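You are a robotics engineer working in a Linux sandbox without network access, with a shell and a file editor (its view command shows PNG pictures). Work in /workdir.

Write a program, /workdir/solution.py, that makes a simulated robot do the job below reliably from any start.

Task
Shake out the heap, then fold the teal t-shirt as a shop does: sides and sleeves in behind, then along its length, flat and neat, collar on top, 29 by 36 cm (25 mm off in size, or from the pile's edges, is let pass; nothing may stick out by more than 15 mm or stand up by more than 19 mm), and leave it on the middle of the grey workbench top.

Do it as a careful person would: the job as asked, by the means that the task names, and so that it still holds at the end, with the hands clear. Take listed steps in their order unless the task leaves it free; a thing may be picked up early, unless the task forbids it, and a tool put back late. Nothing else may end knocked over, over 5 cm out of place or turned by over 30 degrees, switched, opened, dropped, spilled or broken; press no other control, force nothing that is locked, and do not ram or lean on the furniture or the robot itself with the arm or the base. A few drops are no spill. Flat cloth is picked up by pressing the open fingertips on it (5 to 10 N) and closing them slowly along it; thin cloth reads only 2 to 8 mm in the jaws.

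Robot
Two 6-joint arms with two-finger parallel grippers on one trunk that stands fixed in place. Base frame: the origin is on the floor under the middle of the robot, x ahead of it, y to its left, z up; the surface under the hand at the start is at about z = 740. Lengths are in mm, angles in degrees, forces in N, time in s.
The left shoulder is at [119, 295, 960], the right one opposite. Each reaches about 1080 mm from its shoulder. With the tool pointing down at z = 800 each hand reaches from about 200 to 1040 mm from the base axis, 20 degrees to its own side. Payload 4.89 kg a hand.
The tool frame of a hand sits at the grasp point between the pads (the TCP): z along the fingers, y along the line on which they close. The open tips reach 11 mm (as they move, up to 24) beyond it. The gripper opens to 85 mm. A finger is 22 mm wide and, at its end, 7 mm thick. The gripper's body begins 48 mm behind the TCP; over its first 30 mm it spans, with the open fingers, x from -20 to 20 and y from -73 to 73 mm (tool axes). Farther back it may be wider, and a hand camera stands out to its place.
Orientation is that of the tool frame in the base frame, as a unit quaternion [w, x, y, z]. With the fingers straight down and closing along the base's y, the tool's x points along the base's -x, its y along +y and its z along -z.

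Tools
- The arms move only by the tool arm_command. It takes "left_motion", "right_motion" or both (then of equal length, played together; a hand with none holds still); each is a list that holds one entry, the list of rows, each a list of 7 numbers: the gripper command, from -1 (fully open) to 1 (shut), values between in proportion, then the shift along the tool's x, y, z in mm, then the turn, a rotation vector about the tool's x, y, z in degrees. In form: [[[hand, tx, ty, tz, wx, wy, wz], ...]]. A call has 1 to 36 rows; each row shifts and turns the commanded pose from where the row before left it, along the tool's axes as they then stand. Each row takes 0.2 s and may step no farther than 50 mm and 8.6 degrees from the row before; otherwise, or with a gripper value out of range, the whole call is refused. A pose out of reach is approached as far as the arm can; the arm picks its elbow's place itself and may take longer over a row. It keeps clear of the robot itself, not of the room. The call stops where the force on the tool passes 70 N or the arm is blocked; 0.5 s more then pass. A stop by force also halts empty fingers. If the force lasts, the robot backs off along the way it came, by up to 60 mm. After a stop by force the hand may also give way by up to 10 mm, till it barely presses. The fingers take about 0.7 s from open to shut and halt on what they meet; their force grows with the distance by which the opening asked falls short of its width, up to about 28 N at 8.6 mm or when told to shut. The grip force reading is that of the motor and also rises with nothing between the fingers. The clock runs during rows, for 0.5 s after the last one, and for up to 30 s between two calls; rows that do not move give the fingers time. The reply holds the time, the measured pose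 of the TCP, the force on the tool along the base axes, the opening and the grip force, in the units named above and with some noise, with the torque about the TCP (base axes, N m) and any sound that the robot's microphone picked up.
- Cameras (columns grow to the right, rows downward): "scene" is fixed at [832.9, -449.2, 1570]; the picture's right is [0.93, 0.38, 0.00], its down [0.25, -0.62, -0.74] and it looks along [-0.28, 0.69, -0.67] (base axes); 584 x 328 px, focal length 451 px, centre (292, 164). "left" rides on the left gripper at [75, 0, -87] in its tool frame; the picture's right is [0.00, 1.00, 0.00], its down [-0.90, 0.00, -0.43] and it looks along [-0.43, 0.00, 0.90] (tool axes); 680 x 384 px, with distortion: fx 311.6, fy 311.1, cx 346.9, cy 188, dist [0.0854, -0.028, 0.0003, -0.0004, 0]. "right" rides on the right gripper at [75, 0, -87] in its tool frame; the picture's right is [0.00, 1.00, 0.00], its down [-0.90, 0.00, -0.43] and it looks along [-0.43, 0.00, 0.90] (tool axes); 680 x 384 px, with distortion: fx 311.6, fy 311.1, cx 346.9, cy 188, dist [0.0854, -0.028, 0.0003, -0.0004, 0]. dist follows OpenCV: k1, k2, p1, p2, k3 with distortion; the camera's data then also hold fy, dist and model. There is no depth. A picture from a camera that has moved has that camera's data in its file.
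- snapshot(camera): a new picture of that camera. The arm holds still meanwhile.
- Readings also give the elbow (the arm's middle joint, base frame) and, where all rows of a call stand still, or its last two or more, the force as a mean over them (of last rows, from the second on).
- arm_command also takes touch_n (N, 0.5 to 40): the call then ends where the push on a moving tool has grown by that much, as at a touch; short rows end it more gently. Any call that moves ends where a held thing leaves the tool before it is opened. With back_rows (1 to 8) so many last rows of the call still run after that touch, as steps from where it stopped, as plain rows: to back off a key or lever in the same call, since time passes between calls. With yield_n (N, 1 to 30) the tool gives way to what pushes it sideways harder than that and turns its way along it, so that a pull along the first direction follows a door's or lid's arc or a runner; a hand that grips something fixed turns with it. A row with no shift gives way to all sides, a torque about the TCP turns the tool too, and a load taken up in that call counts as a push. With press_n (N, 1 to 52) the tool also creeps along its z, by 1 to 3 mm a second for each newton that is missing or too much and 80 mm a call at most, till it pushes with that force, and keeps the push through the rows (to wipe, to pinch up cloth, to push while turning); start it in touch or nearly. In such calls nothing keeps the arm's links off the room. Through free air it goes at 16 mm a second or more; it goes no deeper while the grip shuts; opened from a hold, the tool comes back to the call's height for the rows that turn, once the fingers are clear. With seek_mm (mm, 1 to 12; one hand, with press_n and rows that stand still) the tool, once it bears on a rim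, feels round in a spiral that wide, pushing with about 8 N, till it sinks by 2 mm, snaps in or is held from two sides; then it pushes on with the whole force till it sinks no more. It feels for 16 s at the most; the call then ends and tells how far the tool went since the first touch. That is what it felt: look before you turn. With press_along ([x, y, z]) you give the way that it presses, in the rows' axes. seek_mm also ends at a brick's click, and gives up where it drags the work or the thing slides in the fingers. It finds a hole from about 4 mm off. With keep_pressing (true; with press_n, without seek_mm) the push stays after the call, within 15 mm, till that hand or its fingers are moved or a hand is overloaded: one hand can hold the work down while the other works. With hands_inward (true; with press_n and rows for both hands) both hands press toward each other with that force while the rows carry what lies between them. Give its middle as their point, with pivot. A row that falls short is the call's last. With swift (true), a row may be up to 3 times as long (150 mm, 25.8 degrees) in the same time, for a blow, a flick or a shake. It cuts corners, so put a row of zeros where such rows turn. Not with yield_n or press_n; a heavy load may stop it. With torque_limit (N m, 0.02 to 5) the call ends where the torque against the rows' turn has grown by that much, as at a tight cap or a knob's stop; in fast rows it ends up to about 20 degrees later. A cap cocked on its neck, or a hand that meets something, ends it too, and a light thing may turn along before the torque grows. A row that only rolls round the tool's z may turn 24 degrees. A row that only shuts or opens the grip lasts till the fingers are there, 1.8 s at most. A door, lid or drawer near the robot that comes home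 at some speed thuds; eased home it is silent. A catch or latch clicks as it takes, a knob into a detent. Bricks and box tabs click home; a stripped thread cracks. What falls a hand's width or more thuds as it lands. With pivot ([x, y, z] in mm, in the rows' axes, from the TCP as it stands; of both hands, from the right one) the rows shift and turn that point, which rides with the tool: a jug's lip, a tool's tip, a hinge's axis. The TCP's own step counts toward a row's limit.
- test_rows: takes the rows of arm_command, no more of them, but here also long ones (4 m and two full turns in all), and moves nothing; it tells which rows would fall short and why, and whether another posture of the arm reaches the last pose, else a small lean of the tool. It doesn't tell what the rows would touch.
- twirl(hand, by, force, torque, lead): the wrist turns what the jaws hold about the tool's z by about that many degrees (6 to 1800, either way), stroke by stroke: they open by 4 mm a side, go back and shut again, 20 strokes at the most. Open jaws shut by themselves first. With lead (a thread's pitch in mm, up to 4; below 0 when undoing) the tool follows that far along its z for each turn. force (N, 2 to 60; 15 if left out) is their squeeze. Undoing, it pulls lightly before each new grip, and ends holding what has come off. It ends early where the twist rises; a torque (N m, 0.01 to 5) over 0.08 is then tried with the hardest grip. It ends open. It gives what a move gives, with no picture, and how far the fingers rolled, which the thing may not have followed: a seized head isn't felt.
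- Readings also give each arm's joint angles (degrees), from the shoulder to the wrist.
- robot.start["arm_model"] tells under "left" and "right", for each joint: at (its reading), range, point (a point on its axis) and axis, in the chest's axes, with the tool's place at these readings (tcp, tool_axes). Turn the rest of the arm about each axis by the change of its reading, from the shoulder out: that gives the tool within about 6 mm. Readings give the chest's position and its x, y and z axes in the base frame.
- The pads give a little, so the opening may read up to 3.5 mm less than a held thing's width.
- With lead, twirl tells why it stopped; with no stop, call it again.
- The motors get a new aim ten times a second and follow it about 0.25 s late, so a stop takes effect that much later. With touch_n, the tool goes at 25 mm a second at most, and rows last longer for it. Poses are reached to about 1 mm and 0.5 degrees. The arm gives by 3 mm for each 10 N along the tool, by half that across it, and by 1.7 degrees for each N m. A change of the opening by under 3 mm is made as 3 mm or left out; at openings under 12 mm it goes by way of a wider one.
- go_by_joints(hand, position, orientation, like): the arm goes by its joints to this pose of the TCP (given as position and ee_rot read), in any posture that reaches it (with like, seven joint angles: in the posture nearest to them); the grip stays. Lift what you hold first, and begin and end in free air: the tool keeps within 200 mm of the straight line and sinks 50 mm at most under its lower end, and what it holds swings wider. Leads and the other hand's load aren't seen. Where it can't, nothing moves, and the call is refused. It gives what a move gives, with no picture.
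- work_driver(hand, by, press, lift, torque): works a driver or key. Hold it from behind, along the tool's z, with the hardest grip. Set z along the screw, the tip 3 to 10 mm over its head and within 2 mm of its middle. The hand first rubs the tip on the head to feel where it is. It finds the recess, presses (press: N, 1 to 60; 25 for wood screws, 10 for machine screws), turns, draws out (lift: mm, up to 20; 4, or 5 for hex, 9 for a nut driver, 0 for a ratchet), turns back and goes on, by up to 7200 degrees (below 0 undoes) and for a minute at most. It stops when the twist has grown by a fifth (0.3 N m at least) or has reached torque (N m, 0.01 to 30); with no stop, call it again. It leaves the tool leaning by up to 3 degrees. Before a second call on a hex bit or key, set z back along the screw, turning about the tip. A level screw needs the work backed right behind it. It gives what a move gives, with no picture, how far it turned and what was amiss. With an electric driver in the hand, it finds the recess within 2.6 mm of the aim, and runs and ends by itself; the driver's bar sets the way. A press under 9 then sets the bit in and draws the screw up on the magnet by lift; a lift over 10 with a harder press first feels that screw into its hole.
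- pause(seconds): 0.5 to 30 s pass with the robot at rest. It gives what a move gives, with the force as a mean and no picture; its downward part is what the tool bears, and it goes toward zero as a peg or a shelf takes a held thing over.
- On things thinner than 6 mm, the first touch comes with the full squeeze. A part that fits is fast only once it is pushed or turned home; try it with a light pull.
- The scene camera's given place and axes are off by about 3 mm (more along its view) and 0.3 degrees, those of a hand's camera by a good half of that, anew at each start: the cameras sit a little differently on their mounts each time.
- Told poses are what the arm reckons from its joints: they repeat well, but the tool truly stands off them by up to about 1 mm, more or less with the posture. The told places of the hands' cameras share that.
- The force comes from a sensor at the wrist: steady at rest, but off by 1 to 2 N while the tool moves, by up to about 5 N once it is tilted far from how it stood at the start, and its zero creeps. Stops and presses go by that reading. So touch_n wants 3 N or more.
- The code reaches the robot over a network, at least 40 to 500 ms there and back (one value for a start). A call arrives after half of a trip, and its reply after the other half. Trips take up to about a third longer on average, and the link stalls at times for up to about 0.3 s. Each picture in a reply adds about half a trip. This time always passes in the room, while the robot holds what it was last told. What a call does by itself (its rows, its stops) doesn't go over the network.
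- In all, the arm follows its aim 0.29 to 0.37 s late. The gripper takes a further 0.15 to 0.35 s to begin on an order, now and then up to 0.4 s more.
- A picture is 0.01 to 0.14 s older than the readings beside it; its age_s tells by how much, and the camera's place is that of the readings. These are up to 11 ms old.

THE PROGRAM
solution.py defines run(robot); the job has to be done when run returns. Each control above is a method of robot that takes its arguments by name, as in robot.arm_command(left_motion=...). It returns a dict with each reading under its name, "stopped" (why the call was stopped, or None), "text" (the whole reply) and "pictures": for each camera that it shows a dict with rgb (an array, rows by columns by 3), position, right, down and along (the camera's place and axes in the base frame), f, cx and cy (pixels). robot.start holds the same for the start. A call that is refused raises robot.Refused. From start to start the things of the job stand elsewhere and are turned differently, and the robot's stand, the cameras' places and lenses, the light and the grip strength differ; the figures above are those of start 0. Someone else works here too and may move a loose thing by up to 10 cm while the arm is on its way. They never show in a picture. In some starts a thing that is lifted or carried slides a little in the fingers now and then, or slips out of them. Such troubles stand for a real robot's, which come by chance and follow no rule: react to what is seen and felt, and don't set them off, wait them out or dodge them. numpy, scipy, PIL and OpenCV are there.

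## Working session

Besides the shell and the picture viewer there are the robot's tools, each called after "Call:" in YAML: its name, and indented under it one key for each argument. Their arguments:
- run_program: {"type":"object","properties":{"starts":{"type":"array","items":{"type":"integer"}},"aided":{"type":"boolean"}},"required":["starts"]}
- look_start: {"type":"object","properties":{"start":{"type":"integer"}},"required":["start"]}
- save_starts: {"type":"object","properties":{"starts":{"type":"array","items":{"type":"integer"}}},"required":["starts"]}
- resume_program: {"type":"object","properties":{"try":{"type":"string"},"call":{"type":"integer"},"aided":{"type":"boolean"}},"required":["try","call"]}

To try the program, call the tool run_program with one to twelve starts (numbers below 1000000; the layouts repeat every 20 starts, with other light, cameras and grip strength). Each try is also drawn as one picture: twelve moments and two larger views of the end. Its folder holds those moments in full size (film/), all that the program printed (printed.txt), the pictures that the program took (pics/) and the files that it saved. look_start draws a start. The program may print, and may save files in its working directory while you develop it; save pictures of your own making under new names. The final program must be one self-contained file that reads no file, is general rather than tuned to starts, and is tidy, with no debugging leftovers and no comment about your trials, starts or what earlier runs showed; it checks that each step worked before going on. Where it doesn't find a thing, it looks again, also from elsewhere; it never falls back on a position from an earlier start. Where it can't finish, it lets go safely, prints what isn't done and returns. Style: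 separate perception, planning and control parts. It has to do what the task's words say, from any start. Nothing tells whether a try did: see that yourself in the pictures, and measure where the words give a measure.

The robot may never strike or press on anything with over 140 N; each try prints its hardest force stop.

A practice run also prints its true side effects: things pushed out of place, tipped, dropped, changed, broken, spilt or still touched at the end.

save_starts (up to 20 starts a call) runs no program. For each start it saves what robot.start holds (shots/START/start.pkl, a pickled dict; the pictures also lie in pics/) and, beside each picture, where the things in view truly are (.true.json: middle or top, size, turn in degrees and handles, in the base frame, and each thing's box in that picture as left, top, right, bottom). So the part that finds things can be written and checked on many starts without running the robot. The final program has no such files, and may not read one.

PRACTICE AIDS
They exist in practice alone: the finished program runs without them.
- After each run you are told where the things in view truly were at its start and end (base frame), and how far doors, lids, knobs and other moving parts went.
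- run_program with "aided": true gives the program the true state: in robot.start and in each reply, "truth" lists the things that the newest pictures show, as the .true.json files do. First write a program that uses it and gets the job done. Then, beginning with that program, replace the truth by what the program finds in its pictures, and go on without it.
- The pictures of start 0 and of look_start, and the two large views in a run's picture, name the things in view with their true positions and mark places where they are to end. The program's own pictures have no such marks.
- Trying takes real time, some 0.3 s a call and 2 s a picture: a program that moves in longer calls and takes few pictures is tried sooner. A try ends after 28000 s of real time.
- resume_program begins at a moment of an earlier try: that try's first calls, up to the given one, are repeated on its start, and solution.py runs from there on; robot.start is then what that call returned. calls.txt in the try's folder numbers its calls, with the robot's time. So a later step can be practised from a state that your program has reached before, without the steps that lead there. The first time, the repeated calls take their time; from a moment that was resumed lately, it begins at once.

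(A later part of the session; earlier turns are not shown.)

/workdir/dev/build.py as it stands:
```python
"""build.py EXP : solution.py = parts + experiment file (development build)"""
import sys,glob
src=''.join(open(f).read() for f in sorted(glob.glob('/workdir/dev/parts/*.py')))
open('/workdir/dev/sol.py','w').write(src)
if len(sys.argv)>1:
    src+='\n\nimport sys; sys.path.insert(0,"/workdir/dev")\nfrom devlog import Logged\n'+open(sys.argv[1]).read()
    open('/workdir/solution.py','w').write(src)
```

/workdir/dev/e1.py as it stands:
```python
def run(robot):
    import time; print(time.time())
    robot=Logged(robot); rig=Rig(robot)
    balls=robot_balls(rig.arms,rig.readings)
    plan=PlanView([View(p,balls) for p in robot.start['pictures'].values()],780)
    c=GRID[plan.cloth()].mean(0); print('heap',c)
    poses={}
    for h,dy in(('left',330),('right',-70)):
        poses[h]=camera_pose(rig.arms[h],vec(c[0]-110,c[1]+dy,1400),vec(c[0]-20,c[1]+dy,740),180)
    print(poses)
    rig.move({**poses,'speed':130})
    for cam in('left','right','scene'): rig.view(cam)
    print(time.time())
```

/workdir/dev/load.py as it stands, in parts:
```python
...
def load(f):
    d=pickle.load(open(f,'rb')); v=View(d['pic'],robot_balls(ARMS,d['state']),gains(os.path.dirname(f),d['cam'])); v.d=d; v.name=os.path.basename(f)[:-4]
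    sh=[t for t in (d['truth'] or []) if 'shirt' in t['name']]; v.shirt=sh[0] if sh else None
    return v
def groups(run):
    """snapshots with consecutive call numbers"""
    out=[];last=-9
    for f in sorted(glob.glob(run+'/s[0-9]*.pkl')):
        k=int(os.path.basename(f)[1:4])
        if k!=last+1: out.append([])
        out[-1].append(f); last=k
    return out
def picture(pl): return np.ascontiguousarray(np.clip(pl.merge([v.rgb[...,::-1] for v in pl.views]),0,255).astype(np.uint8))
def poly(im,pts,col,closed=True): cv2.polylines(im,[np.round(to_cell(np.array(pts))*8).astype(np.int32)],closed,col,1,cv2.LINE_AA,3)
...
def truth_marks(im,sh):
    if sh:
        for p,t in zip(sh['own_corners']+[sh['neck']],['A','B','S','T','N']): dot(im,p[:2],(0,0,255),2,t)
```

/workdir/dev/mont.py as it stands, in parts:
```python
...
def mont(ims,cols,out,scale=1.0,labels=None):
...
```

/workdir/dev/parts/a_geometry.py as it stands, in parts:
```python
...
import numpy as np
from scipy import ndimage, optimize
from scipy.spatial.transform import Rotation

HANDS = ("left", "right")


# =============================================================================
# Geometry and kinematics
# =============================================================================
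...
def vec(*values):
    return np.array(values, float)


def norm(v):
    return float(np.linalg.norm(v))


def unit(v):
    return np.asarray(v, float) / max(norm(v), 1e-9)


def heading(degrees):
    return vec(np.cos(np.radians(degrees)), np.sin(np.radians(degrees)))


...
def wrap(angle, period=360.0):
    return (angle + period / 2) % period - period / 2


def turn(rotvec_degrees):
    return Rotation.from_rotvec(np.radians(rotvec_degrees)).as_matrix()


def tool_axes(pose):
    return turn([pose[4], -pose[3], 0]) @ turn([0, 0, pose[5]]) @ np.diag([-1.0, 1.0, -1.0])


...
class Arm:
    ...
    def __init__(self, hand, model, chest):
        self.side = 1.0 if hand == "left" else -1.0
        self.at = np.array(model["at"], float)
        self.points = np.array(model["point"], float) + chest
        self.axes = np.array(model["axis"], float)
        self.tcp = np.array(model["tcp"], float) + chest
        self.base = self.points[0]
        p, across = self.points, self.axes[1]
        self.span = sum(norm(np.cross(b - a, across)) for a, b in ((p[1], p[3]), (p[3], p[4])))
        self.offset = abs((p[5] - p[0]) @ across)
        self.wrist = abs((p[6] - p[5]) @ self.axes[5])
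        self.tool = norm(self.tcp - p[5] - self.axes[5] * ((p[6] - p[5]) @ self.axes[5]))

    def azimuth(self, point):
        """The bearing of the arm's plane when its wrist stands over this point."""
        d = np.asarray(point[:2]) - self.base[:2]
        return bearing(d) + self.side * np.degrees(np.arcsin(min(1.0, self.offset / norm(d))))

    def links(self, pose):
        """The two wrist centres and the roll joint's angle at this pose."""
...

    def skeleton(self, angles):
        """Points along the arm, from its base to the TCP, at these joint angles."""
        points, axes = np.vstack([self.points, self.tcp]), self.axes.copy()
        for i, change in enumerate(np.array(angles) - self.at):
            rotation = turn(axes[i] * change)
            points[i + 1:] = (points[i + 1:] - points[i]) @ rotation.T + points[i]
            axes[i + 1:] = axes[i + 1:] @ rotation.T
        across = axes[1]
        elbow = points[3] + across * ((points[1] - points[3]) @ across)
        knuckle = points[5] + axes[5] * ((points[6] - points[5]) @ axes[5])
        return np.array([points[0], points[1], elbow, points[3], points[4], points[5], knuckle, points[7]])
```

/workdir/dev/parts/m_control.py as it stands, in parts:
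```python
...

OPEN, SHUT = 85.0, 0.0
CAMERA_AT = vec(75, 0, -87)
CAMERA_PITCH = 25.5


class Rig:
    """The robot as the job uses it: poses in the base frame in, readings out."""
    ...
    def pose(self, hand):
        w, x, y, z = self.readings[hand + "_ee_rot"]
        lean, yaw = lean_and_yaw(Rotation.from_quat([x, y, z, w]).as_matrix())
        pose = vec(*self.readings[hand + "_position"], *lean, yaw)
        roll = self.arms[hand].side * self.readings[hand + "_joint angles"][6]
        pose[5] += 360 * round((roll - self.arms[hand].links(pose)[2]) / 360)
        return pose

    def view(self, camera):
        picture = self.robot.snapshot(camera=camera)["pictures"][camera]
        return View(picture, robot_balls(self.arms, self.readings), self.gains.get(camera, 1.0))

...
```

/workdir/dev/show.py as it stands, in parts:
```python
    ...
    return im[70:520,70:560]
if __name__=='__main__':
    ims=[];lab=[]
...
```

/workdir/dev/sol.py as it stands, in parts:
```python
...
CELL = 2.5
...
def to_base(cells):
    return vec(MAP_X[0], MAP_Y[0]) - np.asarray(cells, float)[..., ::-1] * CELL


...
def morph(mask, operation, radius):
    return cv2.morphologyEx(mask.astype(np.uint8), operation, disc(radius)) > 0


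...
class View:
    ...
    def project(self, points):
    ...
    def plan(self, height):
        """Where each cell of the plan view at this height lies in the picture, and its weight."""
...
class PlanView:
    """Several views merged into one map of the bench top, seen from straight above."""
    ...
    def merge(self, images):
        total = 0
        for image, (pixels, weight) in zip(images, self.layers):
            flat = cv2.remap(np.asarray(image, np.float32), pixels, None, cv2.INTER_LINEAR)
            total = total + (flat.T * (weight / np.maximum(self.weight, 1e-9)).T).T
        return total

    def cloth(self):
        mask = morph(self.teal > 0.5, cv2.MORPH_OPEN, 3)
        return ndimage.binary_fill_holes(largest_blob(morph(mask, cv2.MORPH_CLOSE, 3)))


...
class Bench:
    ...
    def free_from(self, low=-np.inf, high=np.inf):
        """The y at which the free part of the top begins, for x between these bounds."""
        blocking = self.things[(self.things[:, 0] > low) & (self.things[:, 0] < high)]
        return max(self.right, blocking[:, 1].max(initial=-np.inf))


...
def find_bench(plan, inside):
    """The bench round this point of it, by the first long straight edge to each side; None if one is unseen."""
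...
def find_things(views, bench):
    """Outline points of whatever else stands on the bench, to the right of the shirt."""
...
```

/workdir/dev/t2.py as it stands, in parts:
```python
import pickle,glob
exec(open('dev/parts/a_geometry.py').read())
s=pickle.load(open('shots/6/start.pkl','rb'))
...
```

View /workdir/runs/006_start4/film.png

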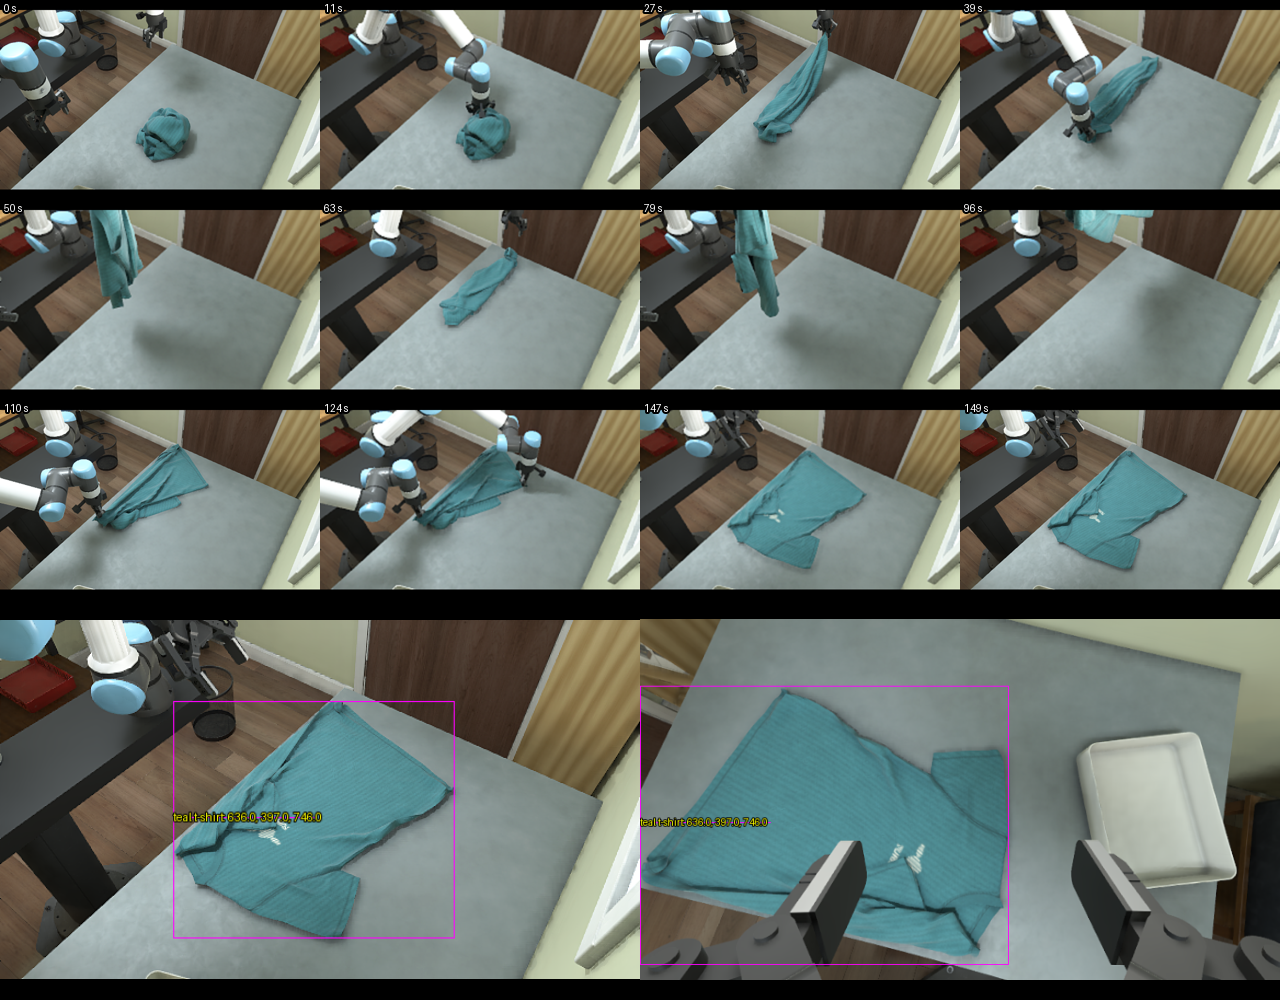

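```bash
cd /workdir; for k in 0 1 2 3 5; do echo == $k; grep -v snap runs/006_start$k/log.txt | python -c "
import sys,re
out=[]
for l in sys.stdin:
    m=re.match(r'\s+#(\d+).*?\(\+([\d.]+), (\w+) rows\)',l)
    if not m: continue
    out.append('#%s/%s%s:'%(m[1],m[2],'P' if 'press' in l else '')+','.join(a+b+'/'+c for a,b,c in re.findall(r'([LR]) \[[^\]]*\] F\[[^\]]*\] w([\d.]+) g(\d+)',l) if float(b)<40))
print(' '.join(o for o in out if not o.endswith(':')))"; done; cat runs/006_start0/printed.txt | head; grep -n "#8 \|#9 " runs/006_start[015]/log.txt | cut -c1-600
```

```text
== 0
#9/8.3P:L6.7/11 #10/5.4:L4.4/28 #12/4.7:L4.4/28 #15/3.2:L4.4/28 #21/8.2P:L6.7/12 #22/5.3:L6.7/12 #24/4.7:L6.3/11 #27/3.0:L6.3/11 #33/8.0P:L6.1/11 #34/5.4:L4.8/28 #36/4.2:L4.4/28 #42/8.2P:R6.3/8 #43/2.5:L4.4/28,R4.4/27 #44/5.0:R4.8/28 #45/4.9:L4.4/28,R4.4/28 #53/8.3P:L3.1/10 #54/3.3:L3.1/9,R4.4/27 #55/4.9:L3.1/10,R4.4/28 #56/3.6:L0.0/0,R4.4/28 #57/3.4:L0.0/0,R4.4/27 #59/4.5:L0.0/0,R4.0/28
== 1
#8/7.6P:L6.0/18 #9/5.3:L4.8/43 #11/4.4:L4.8/43 #14/2.6:L4.8/42 #20/8.2P:L6.8/18 #21/5.3:L6.4/17 #23/4.0:L6.4/16 #26/1.7:L6.4/16 #32/7.8P:L4.0/15 #33/5.3:L3.6/14 #35/4.3:L3.6/14 #41/8.0P:R4.0/14 #42/3.2:L3.6/13,R4.0/13 #43/4.9:R4.0/14 #44/4.8:L3.2/12,R4.0/14 #52/7.9P:L4.0/13 #53/2.5:L4.0/12,R3.6/13 #54/3.9:L4.0/12,R3.6/13 #55/3.2:L4.0/12,R3.6/14 #56/3.2:L4.0/12,R3.6/13 #58/3.0:L3.6/12,R3.6/12
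== 2
#8/3.7P:L5.1/35 #9/5.3:L4.8/35 #11/4.4:L4.4/34 #14/2.2:L4.4/35 #20/3.9P:L4.4/35 #21/5.5:L4.1/35 #23/3.7:L4.1/35 #26/2.2:L4.1/35 #33/3.4P:L7.1/23 #34/5.3:L6.5/21 #36/4.4:L6.5/20 #42/7.9P:R7.1/16 #43/2.3:L6.5/20,R6.8/15 #44/5.5:R6.8/14 #45/4.9:L6.1/19,R6.8/14 #53/12.3P:L4.1/10 #54/2.3:L4.1/10,R6.8/14 #55/3.1:L4.1/10,R6.8/14 #56/3.6:L4.1/10,R6.5/14 #58/3.5:L4.1/10,R6.5/13
== 3
#8/12.3P:L1.2/0 #9/4.9:L0.0/28 #11/3.8:L0.0/28 #17/7.5P:R6.0/14 #18/3.3:L0.0/29,R4.0/36 #19/11.6:R4.0/36 #20/5.1:L0.0/29,R3.6/36 #27/21.1P:L37.6/11 #28/2.4:L24.4/24,R3.1/36 #29/4.1:L0.0/29,R3.1/36 #30/4.1:L0.0/28,R3.1/36 #31/3.9:L0.0/29,R3.1/36 #32/3.4:L0.0/28,R3.1/35 #34/3.5:L0.0/29,R3.1/36
== 5
#8/7.8P:L6.7/13 #9/5.0:L6.0/9 #11/3.5:L4.8/32 #14/1.5:L4.8/32 #20/7.9P:L6.5/11 #21/5.0:L4.8/32 #23/3.0:L4.3/32 #26/1.6:L4.3/32 #32/7.6P:L6.0/14 #33/4.9:L4.8/32 #35/4.0:L4.8/32 #41/7.9P:R4.3/9 #42/3.2:L4.8/32,R4.1/8 #43/5.7:R4.1/8 #44/5.3:L4.3/32,R4.1/8 #52/8.0P:L4.1/11 #53/2.5:L4.1/11,R4.1/8 #54/3.8:L4.1/10,R4.1/8 #55/3.3:L4.1/11,R4.1/7 #57/3.3:L4.1/11,R4.1/7
runs/006_start0/log.txt:10:  #8 [  64 +19] t=12.0 (+1.6, 3 rows) {'press_n': 7} L [517, 362, 766] F[0.0, 0.6, 5.0] w45.6 g1 
runs/006_start0/log.txt:11:  #9 [ 154 +90] t=20.3 (+8.3, 6 rows) {'press_n': 7} L [518, 362, 767] F[-1.5, 0.6, 6.4] w6.7 g11 
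runs/006_start1/log.txt:10:  #8 [ 138 +97] t=16.8 (+7.6, 6 rows) {'press_n': 7} L [537, 176, 769] F[1.3, -0.7, 7.1] w6.0 g18 
runs/006_start1/log.txt:11:  #9 [ 186 +48] t=22.1 (+5.3, 19 rows) {'swift': True} L [503, 185, 1638] F[0.4, -1.0, -0.5] w4.8 g43 R [427, -151, 1164] F[-0.9, 1.2, 0.1] w85.2 g0 
runs/006_start5/log.txt:10:  #8 [ 136 +99] t=16.9 (+7.8, 6 rows) {'press_n': 7} L [806, 217, 768] F[-1.1, 0.2, 6.5] w6.7 g13 
runs/006_start5/log.txt:11:  #9 [ 177 +41] t=21.9 (+5.0, 20 rows) {'swift': True} L [550, 7, 1637] F[-1.3, -0.6, -0.8] w6.0 g9 R [480, -334, 1165] F[2.4, 0.9, 0.3] w85.2 g0 
```

```bash
cd /workdir; grep -n -A14 "def pinch" dev/e1.py dev/lib0.py runs/003_start6/solution.py runs/004_start1/solution.py | cut -c1-260 | head -70; for r in 003_start6 004_start1 004_start2 004_start6; do echo == $r; grep -h "press_n" runs/$r/log.txt runs/$r/printed.txt 2>/dev/null | cut -c1-220; done
```

```text
runs/004_start1/solution.py:3:def pinch(b,h,xy,R,w=50):
runs/004_start1/solution.py-4-    z=740+tip(w)
runs/004_start1/solution.py-5-    b.go({h:([*xy,z+90],R,gcmd(w))},{h:([*xy,z+8],)},swift=True,step=100)
runs/004_start1/solution.py-6-    b.go({h:([*xy,z+6],),'n':3},press_n=7)
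runs/004_start1/solution.py-7-    p,_=b.pose(h)
runs/004_start1/solution.py-8-    b.go({h:(p,None,1),'n':6,'ramp':1},{h:(p,),'n':2},press_n=7)
runs/004_start1/solution.py-9-def run(robot):
runs/004_start1/solution.py-10-    b=Bot(robot); print(time.time())
runs/004_start1/solution.py-11-    oc=A(b.shirt()['own_corners'])
runs/004_start1/solution.py-12-    a,c=sorted(oc[2:],key=lambda p:-p[1])
runs/004_start1/solution.py-13-    pinch(b,'left',a[:2],down(0))
runs/004_start1/solution.py-14-    b.go({'left':([a[0],a[1]+120,850],)})
runs/004_start1/solution.py-15-    b.snap('scene'); oc=A(b.shirt()['own_corners']); c=min(oc[2:],key=lambda p:p[1])
runs/004_start1/solution.py-16-    pinch(b,'right',c[:2]+A(0,5),down(0))
runs/004_start1/solution.py-17-    b.snap('scene')
== 003_start6
== 004_start1
[  28] call 18s sim 2.7 (+1.4, 3 rows)  {'press_n': 7} l [513.4, 348.9, 774.1] F[1.5, -3.5, 13.1] w52.0
[ 173] call 145s sim 15.8 (+13.1, 8 rows)  {'press_n': 7} l [513.1, 350.1, 778.9] F[0.0, -0.4, 6.5] w7.6
[ 241] call 17s sim 21.1 (+1.4, 3 rows)  {'press_n': 7} r [521.5, 190.2, 762.0] F[-1.8, 0.9, 8.8] w50.8
[ 271] call 30s sim 24.4 (+3.3, 8 rows)  {'press_n': 7} r [522.1, 189.6, 766.1] F[0.9, 1.5, 7.3] w3.2
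== 004_start2
[  23] call 11s sim 4.3 (+1.5, 3 rows)  {'press_n': 7} l [738.6, 211.9, 762.8] F[-1.8, -0.8, 9.4] w51.3
[  56] call 32s sim 8.2 (+3.9, 8 rows)  {'press_n': 7} l [738.8, 211.7, 766.7] F[1.0, -0.5, 6.5] w2.4
[ 129] call 23s sim 14.8 (+1.7, 3 rows) stopped in row 3 (right hand): the held thing left the tool; the commanded pose is now the measured one {'press_n': 7} r [727.7, 45.6, 775.5] F[-0.5, 0.1, 6.0] w51.3
[ 252] call 122s sim 23.7 (+8.9, 8 rows)  {'press_n': 7} r [727.9, 46.7, 777.3] F[-0.3, 1.2, 6.9] w7.5
== 004_start6
[  27] call 17s sim 2.8 (+1.3, 3 rows)  {'press_n': 7} l [564.0, 398.9, 774.6] F[-1.2, -3.1, 14.3] w51.4
[  73] call 45s sim 5.8 (+3.0, 8 rows)  {'press_n': 7} l [563.0, 399.4, 779.1] F[-0.2, -1.6, 7.5] w7.3
[ 125] call 13s sim 10.2 (+1.3, 3 rows)  {'press_n': 7} r [574.3, 233.7, 761.8] F[-1.3, 0.7, 7.9] w50.8
[ 158] call 34s sim 13.6 (+3.4, 8 rows)  {'press_n': 7} r [574.6, 234.0, 765.9] F[0.6, 1.1, 6.4] w3.1
```

```bash
cd /workdir/dev; python - <<'E'
from load import *
import json
for k in range(20):
    s=pickle.load(open(f'/workdir/shots/{k}/start.pkl','rb'))
    T={}
    for f in glob.glob(f'/workdir/shots/{k}/**/*.true.json',recursive=True):
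        d=json.load(open(f)); d=d if isinstance(d,list) else d.get('things',d)
        for t in d: T[t['name']]=t
    sh=[t for n,t in T.items() if 'shirt' in n][0]
    out=f"{k} heap {sh['centre'][:2]} L0 {np.round(s['left_position'][:2])}"
    r=f'/workdir/runs/005_start{k}'
    if os.path.exists(r):
        vs=[load(f) for f in groups(r)[0]]; pl=PlanView(vs,740); b=find_bench(pl,np.array(sh['centre'][:2])); b.things=find_things(vs,b)
        out+=f" near {b.near:.0f} yc {b.middle[1]:.0f} free {b.free_from():.0f}"
    print(out)
E
python -c "
import pickle,numpy as np
s=pickle.load(open('/workdir/shots/0/start.pkl','rb'))
for k,v in s['arm_model']['left'].items(): print(k,v)"; cat t7.py | head -30
```

```text
0 heap [592.0, 276.0] L0 [486. 472.] near 246 yc 262 free 52
1 heap [589.0, 285.0] L0 [462. 453.] near 249 yc 257 free 0
2 heap [651.0, 105.0] L0 [625. 400.] near 294 yc 105 free -132
3 heap [749.0, 213.0] L0 [598. 416.] near 398 yc 210 free 28
4 heap [792.0, 276.0] L0 [564. 532.] near 445 yc 264 free 20
at [-25.25, -10.36, 0.0, 112.21, 101.86, 90.01, -25.32]
range [[-170.0, 170.0], [-95.0, 112.0], [0.0, 0.0], [2.0, 164.0], [-66.0, 273.0], [-170.0, 170.0], [-175.0, 175.0]]
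point [[60.0, 420.0, 0.0], [118.9, 295.2, 0.0], [118.9, 295.2, 0.0], [-6.1, 381.1, 418.1], [340.9, 544.7, 337.5], [395.0, 429.9, 337.5], [485.5, 472.6, 237.5]]
axis [[0.0, 0.0, -1.0], [-0.4266, 0.9044, 0.0], [0.0, 0.0, 0.0], [-0.4266, 0.9044, 0.0], [0.4266, -0.9044, 0.0], [0.9044, 0.4266, 0.0], [0.0, -0.0001, 1.0]]
slides [False, False, False, False, False, False, False]
tcp [485.5, 472.6, 95.5]
tool_axes [[-1.0, 0.0012, 0.0], [0.0012, 1.0, 0.0001], [0.0, 0.0001, -1.0]]
from load import *
ims=[]
for k in (1,4,5,2):
    vs=[load(f) for f in groups('/workdir/runs/006_start%d'%k)[-1]]
    im=np.clip(vs[0].rgb[...,::-1]*1.3,0,255).astype(np.uint8); ims.append(im[0:330,130:640])
mont(ims,2,'/tmp/m.png',1.9)
Traceback (most recent call last):
  File "<stdin>", line 13, in <module>
  File "/workdir/dev/sol.py", line 324, in find_things
    plan = PlanView([view for view in views if view.on_hand], bench.top + 35)
                                                              ^^^^^^^^^
AttributeError: 'NoneType' object has no attribute 'top'
```

```bash
cd /workdir/dev; python - <<'E'
from load import *
import json
for k in range(5,20):
    s=pickle.load(open(f'/workdir/shots/{k}/start.pkl','rb'))
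    T={}
    for f in glob.glob(f'/workdir/shots/{k}/**/*.true.json',recursive=True):
        d=json.load(open(f)); d=d if isinstance(d,list) else d.get('things',d)
        for t in d: T[t['name']]=t
    sh=[t for n,t in T.items() if 'shirt' in n][0]
    out=f"{k} heap {sh['centre'][:2]} L0 {np.round(s['left_position'][:2])}"
    r=f'/workdir/runs/005_start{k}'
    if os.path.exists(r):
        vs=[load(f) for f in groups(r)[0]]; pl=PlanView(vs,740); b=find_bench(pl,np.array(sh['centre'][:2]))
        if b: b.things=find_things(vs,b); out+=f" near {b.near:.0f} yc {b.middle[1]:.0f} free {b.free_from():.0f}"
    print(out)
# close views
ims=[]
for k,box in ((4,(200,470,100,440)),(1,(190,470,90,440))):
    vs=[load(f) for f in groups('/workdir/runs/006_start%d'%k)[-1]]
    import sol
    X=np.arange(1000,280,-1.0); Y=np.arange(900,60,-1.0); G=np.stack(np.meshgrid(X,Y,indexing='ij'),-1)
    v=vs[0]; px=v.project(np.dstack([G,np.full(G.shape[:2],744)])); im=cv2.remap(v.rgb[...,::-1].copy(),px,None,cv2.INTER_CUBIC)
    v=vs[1]; px=v.project(np.dstack([G,np.full(G.shape[:2],744)])); im2=cv2.remap(v.rgb[...,::-1].copy(),px,None,cv2.INTER_CUBIC)
    im[:,480:]=im2[:,480:]
    im=np.ascontiguousarray(np.clip(im*1.2,0,255).astype(np.uint8))
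    for x in range(300,1000,100): cv2.putText(im,str(x),(0,1000-x),0,0.4,(0,255,255)); cv2.line(im,(0,1000-x),(10,1000-x),(0,255,255))
    for y in range(100,900,100): cv2.putText(im,str(y),(900-y,12),0,0.4,(0,255,255)); cv2.line(im,(900-y,0),(900-y,10),(0,255,255))
    ims.append(im)
cv2.imwrite('/tmp/a.png',np.hstack(ims))
E
```

```text
5 heap [751.0, 105.0] L0 [650. 387.]
6 heap [639.0, 335.0] L0 [411. 435.]
7 heap [689.0, 185.0] L0 [533. 361.] near 344 yc 164 free -88
8 heap [792.0, 276.0] L0 [422. 435.] near 445 yc 260 free 25
9 heap [749.0, 213.0] L0 [631. 498.]
10 heap [739.0, 185.0] L0 [486. 343.]
11 heap [749.0, 213.0] L0 [562. 528.]
12 heap [749.0, 313.0] L0 [516. 536.] near 393 yc 314 free 58
13 heap [792.0, 176.0] L0 [529. 421.] near 442 yc 153 free -95
14 heap [741.0, 326.0] L0 [386. 491.] near 397 yc 315 free 92
15 heap [792.0, 276.0] L0 [553. 520.] near 444 yc 260 free 38
16 heap [692.0, 276.0] L0 [458. 431.]
17 heap [751.0, 255.0] L0 [438. 477.]
18 heap [649.0, 213.0] L0 [521. 524.]
19 heap [640.0, 335.0] L0 [407. 576.]
```

View /tmp/a.png

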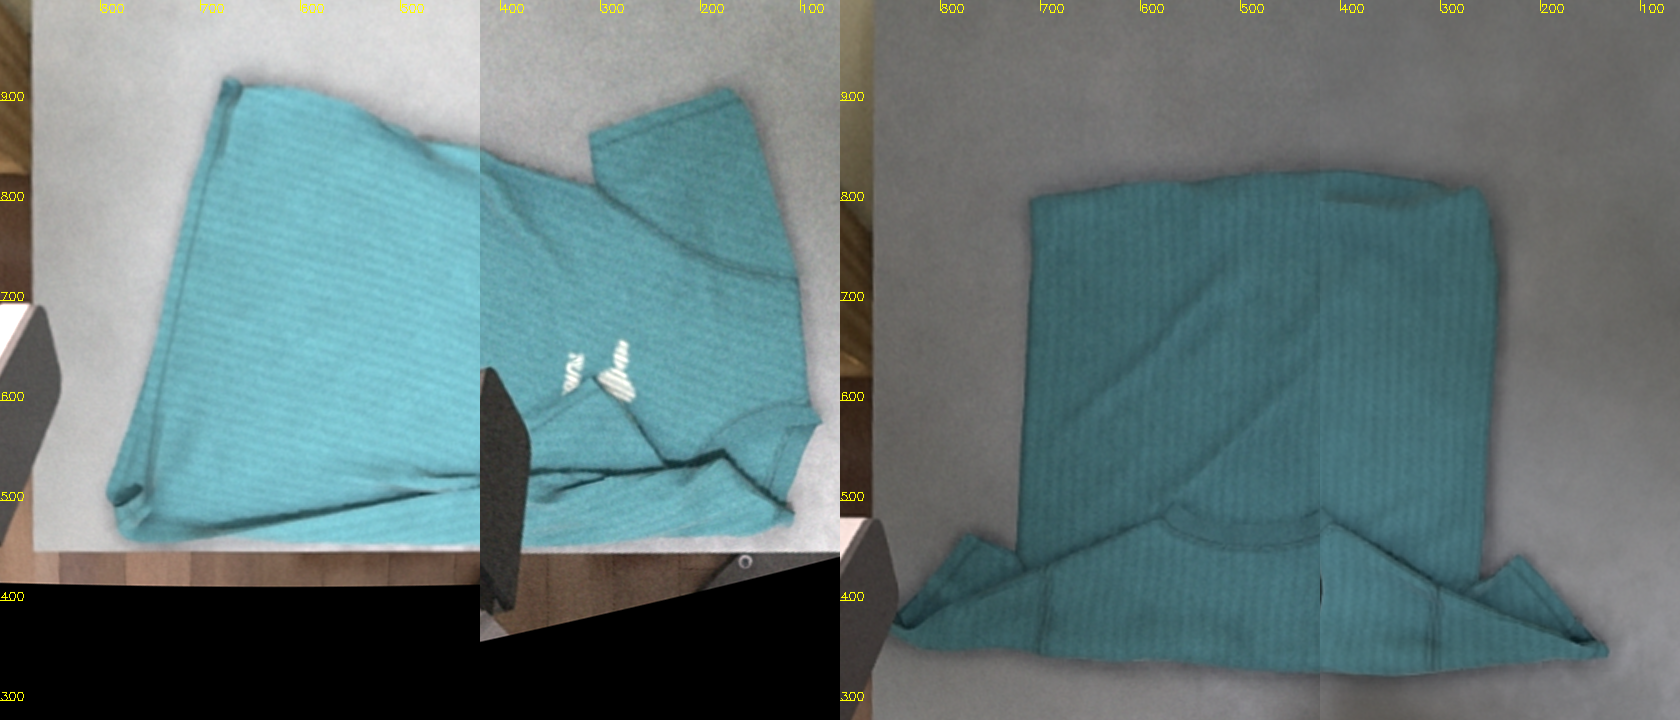

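```bash
cd /workdir/dev; python - <<'E'
import re
s=open('parts/a_geometry.py').read()
s=s.replace('''def turn(rotvec_degrees):
    return Rotation.from_rotvec(np.radians(rotvec_degrees)).as_matrix()
''','''def left_of(v):
    return vec(-v[1], v[0])


def cross(a, b):
    return vec(a[1] * b[2] - a[2] * b[1], a[2] * b[0] - a[0] * b[2], a[0] * b[1] - a[1] * b[0])


def turn(rotvec_degrees):
    return cv2.Rodrigues(np.radians(np.asarray(rotvec_degrees, float)))[0]
''')
s=s.replace('np.cross(','cross(')
s=s.replace('''        self.span = sum(norm(cross(b - a, across)) for a, b in ((p[1], p[3]), (p[3], p[4])))
''','''        self.upper, self.fore = norm(cross(p[3] - p[1], across)), norm(cross(p[4] - p[3], across))
        self.span = self.upper + self.fore
''')
s=s.replace('''    def skeleton(self, angles):''','''    def chain(self, pose):
        """Points along the arm at this pose: shoulder, elbow (both sides), wrists, knuckle, TCP, camera."""
        inner, outer = self.links(pose)[:2]
        axes, across = tool_axes(pose), vec(*heading(self.azimuth(outer) + 90), 0)
        far = min(norm(inner - self.base), self.span - 1)
        ahead = unit(inner - self.base)
        along = (far ** 2 + self.upper ** 2 - self.fore ** 2) / (2 * far)
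        elbow = self.base + ahead * along + cross(ahead, across) * np.sqrt(max(self.upper ** 2 - along ** 2, 0))
        aside = -self.side * self.offset * across
        return np.array([self.base + aside, elbow + aside, elbow, inner, inner + aside, outer,
                         pose[:3] - 70 * axes[:, 2], pose[:3] + axes @ CAMERA_AT])

    def skeleton(self, angles):''')
s=s.replace('HANDS = ("left", "right")\n','HANDS = ("left", "right")\nOPEN, SHUT = 85.0, 0.0\nCAMERA_AT = np.array([75.0, 0.0, -87.0])\nCAMERA_PITCH = 25.5\n')
open('parts/a_geometry.py','w').write(s)
s=open('parts/m_control.py').read()
s=s.replace('''OPEN, SHUT = 85.0, 0.0
CAMERA_AT = vec(75, 0, -87)
CAMERA_PITCH = 25.5


''','')
open('parts/m_control.py','w').write(s)
E
cat > parts/e_shirt.py <<'E'


# =============================================================================
# Perception: the shirt's outline
# =============================================================================
# The shirt's own frame has u across it from the middle and v up from the hem.

HALF_WIDTH, LENGTH = 231.0, 660.0
HEM_CORNER, ARMPIT, CUFF_LOW, CUFF_TIP = vec(HALF_WIDTH, 0), vec(HALF_WIDTH, 386), vec(275, 364), vec(355, 497)
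NECK_SIDE, COLLAR_TIP, NAPE = vec(88, 648), vec(76, LENGTH), vec(0, 636)
PATTERN = {"hem": (vec(0, 0), HEM_CORNER), "side": (HEM_CORNER, ARMPIT), "cuff": (ARMPIT, CUFF_LOW, CUFF_TIP),
           "shoulder": (CUFF_TIP, vec(192, 604), NECK_SIDE), "neck": (NECK_SIDE, COLLAR_TIP, vec(45, 641), NAPE)}


def pattern_outline(step=8.0):
    """Points along the flat shirt's outline, their outward normals, and the part and side of each."""
    points, normals, parts = [], [], []
    for name, corners in PATTERN.items():
        for a, b in zip(corners[:-1], corners[1:]):
            count = max(1, int(round(norm(b - a) / step)))
            for side in (-1, 1):
                points += [(a + (b - a) * (k + 0.5) / count) * (side, 1) for k in range(count)]
                normals += [-left_of(unit(b - a)) * (side, 1)] * count
                parts += [(name, side)] * count
    return np.array(points), np.array(normals), parts


PATTERN_POINTS, PATTERN_NORMALS, PATTERN_PARTS = pattern_outline()
PATTERN_TREE = spatial.cKDTree(np.hstack([PATTERN_POINTS, 22 * PATTERN_NORMALS]))


def outline(mask, step=8.0):
    """Evenly spaced points along a blob's edge, with their outward normals."""
    contour = max(cv2.findContours(mask.astype(np.uint8), cv2.RETR_EXTERNAL, cv2.CHAIN_APPROX_NONE)[0], key=len)
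    points = ndimage.gaussian_filter1d(to_base(contour[:, 0]), 1.5, axis=0, mode="wrap")
    run = np.concatenate([[0], np.cumsum(np.linalg.norm(np.diff(points, axis=0), axis=1))])
    points = np.column_stack([np.interp(np.arange(0, run[-1], step), run, points[:, k]) for k in (0, 1)])
    tangents = np.roll(points, -1, 0) - np.roll(points, 1, 0)
    normals = tangents[:, ::-1] * (1, -1) / np.maximum(np.linalg.norm(tangents, axis=1, keepdims=True), 1e-6)
    normals *= np.sign(np.sum(normals * (points - points.mean(0))))
    return points + normals * CELL / 2, normals


class Placement:
    """The flat shirt laid over the plan view: the middle of its hem, and the bearing from there to the collar."""

    def __init__(self, origin, angle):
        self.origin, self.angle = np.array(origin, float), angle
        self.up = heading(angle)
        self.axes = np.array([-left_of(self.up), self.up])

    def at(self, u, v):
        return self.origin + vec(u, v) @ self.axes

    def own(self, points):
        return (np.asarray(points) - self.origin) @ self.axes.T

    def misfit(self, points, normals):
        """For each outline point: how far it is off the pattern, how far outwards, and the nearest pattern point."""
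        own = self.own(points)
        distance, index = PATTERN_TREE.query(np.hstack([own, 22 * normals @ self.axes.T]))
        return distance, np.sum((own - PATTERN_POINTS[index]) * PATTERN_NORMALS[index], 1), index

    def refined(self, points, normals, widths=(25, 18, 12, 9, 9)):
        placement = self
        for width in widths:
            distance, off, index = placement.misfit(points, normals)
            weight = np.exp(-(distance / width) ** 2 / 4)
            lever, normal = points - points.mean(0), PATTERN_NORMALS[index] @ placement.axes
            slopes = np.column_stack([normal, (lever[:, 0] * normal[:, 1] - lever[:, 1] * normal[:, 0]) / 300])
            slopes = slopes * weight[:, None]
            step = np.linalg.solve(slopes.T @ slopes + 0.3 * np.eye(3), slopes.T @ (off * weight))
            shift = step[:2] + left_of(placement.origin - points.mean(0)) * step[2] / 300
            placement = Placement(placement.origin + shift, placement.angle + np.degrees(step[2] / 300))
        return placement

    def score(self, points, normals):
        """The length of outline that lies on the pattern, less what sticks out of it."""
        own = self.own(points)
        half = np.vstack([corner for corners in PATTERN.values() for corner in corners]).astype(np.float32)
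        depth = np.array([cv2.pointPolygonTest(half, (abs(u) + 1e-3, v), True) for u, v in own.tolist()])
        on = np.exp(-(self.misfit(points, normals)[0] / 11) ** 2 / 2)
        return 8.0 * float(on.sum() - np.clip(-depth / 40 - 0.4, 0, 1.5).sum())

    def matched(self, points, normals, within=14.0):
        """The share of each part and side of the pattern that the outline follows."""
        tree = spatial.cKDTree(np.hstack([self.own(points), 12 * normals @ self.axes.T]))
        near = tree.query(np.hstack([PATTERN_POINTS, 12 * PATTERN_NORMALS]))[0] < within
        return {part: float(np.mean(near[[p == part for p in PATTERN_PARTS]])) for part in set(PATTERN_PARTS)}


def place_pattern(points, normals):
    """The ways in which the flat shirt can lie under this outline, as (score, placement), best first."""
    guesses, size, step = [], 240, 10.0
    for angle in range(0, 360, 5):
        axes = Placement((0, 0), angle).axes
        i, j = np.nonzero(normals @ (PATTERN_NORMALS @ axes).T > 0.96)
        cells = np.clip(((points[i] - PATTERN_POINTS[j] @ axes - points.mean(0)) / step + size / 2), 0, size - 1)
        votes = np.zeros((size, size), np.float32)
        np.add.at(votes, tuple(cells.astype(int).T), 1)
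        votes = cv2.GaussianBlur(votes, (0, 0), 1.0)
        for _ in range(2):
            peak = np.unravel_index(np.argmax(votes), votes.shape)
            guesses.append((float(votes[peak]), (vec(*peak) + 0.5 - size / 2) * step + points.mean(0), angle))
            cv2.circle(votes, (int(peak[1]), int(peak[0])), 6, 0, -1)
    found = []
    for _, origin, angle in sorted(guesses, key=lambda guess: -guess[0])[:36]:
        placement = Placement(origin, angle).refined(points, normals)
        found.append((placement.score(points, normals), placement))
    return sorted(found, key=lambda entry: -entry[0])


def print_area(plan, mask):
    """How many square millimetres of the white chest print show."""
    light = plan.merge([view.rgb[..., 0] for view in plan.views])
    inner = morph(mask, cv2.MORPH_ERODE, 12)
    if not inner.any():
        return 0.0
    return float(np.sum(inner & (light > 2.0 * np.median(light[inner])) & (plan.teal < 0.6)) * CELL ** 2)
E
sed -i 's/from scipy import ndimage, optimize/from scipy import ndimage, spatial/' parts/a_geometry.py
python build.py
cat > fitshow.py <<'E'
"""fitshow.py out cols scale run:groups ... : plan views with the pattern fit"""
from load import *
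def draw_fit(im,p,col):
    half=np.vstack([c for cs in PATTERN.values() for c in cs]); full=np.vstack([half,half[::-1]*(-1,1)])
    poly(im,[p.at(*q) for q in full],col)
def one(fs,name):
    vs=[load(f) for f in fs]; pl=PlanView(vs,745); im=picture(pl); m=pl.cloth()
    t=time.time(); P,N=outline(m); F=place_pattern(P,N); t=time.time()-t
    s,p=F[0]; rival=[(round(a),round(b.angle)) for a,b in F if abs(wrap(b.angle-p.angle))>45][:1]
    M=p.matched(P,N)
    print(name,'area %.2f'%(m.sum()*CELL**2/330000),'score %.0f angle %.0f'%(s,p.angle),'rival',rival,'print %.0f'%print_area(pl,m),' '.join('%s %.1f/%.1f'%(k,M[k,-1],M[k,1]) for k in PATTERN),'t %.1f'%t)
    draw_fit(im,p,(0,255,255)); sh=[v.shirt for v in vs if v.shirt]; truth_marks(im,sh[-1] if sh else None)
    return im[90:500,80:530]
if __name__=='__main__':
    ims=[];lab=[]
    for a in sys.argv[4:]:
        r,g=a.split(':')
        for run in sorted(glob.glob('/workdir/runs/'+r)):
            G=groups(run)
            if g=='*': G=[x for x in G if len(x)>=3]
            for k in (range(len(G)) if g=='*' else map(int,g.split(','))):
                if k>=len(G): continue
                lab.append(run.split('/')[-1].replace('start','')+' '+os.path.basename(G[k][0])[:4]); ims.append(one(G[k],lab[-1]))
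    mont(ims,int(sys.argv[2]),sys.argv[1],float(sys.argv[3]),lab)
E
python fitshow.py /tmp/a.png 4 1.0 '006_start[1245]:-1' '006_start[1245]:-3'
```

```text
006_1 s061 area 0.74 score 1165 angle 177 rival [(481, 266)] print 0 hem 1.0/0.5 side 1.0/0.9 cuff 0.7/0.8 shoulder 0.0/0.0 neck 0.0/0.0 t 0.1
006_2 s061 area 0.72 score 687 angle 260 rival [(582, 80)] print 4106 hem 0.6/0.9 side 0.7/0.6 cuff 0.0/0.0 shoulder 0.0/0.0 neck 0.0/0.0 t 0.1
006_4 s062 area 0.81 score 1302 angle 255 rival [(766, 102)] print 600 hem 1.0/1.0 side 1.0/0.2 cuff 1.0/0.0 shoulder 1.0/0.0 neck 0.2/0.0 t 0.1
006_5 s060 area 0.85 score 1208 angle 81 rival [(643, 275)] print 225 hem 1.0/1.0 side 1.0/1.0 cuff 0.0/0.0 shoulder 0.4/0.0 neck 0.0/0.0 t 0.1
006_1 s047 area 0.62 score 873 angle 322 rival [(372, 107)] print 12 hem 0.0/0.0 side 0.7/0.0 cuff 1.0/0.0 shoulder 1.0/0.7 neck 0.8/1.0 t 0.1
006_2 s048 area 0.39 score 432 angle 129 rival [(431, 221)] print 0 hem 0.7/0.3 side 0.1/0.8 cuff 0.0/0.0 shoulder 0.0/0.0 neck 0.0/0.0 t 0.1
006_4 s048 area 0.48 score 641 angle 237 rival [(361, 51)] print 44 hem 0.8/0.9 side 0.5/0.2 cuff 0.0/0.0 shoulder 0.3/0.0 neck 0.0/0.0 t 0.1
006_5 s047 area 0.56 score 634 angle 55 rival [(345, 115)] print 0 hem 0.0/0.0 side 0.0/0.5 cuff 0.0/0.7 shoulder 0.0/0.9 neck 0.8/1.0 t 0.1
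```

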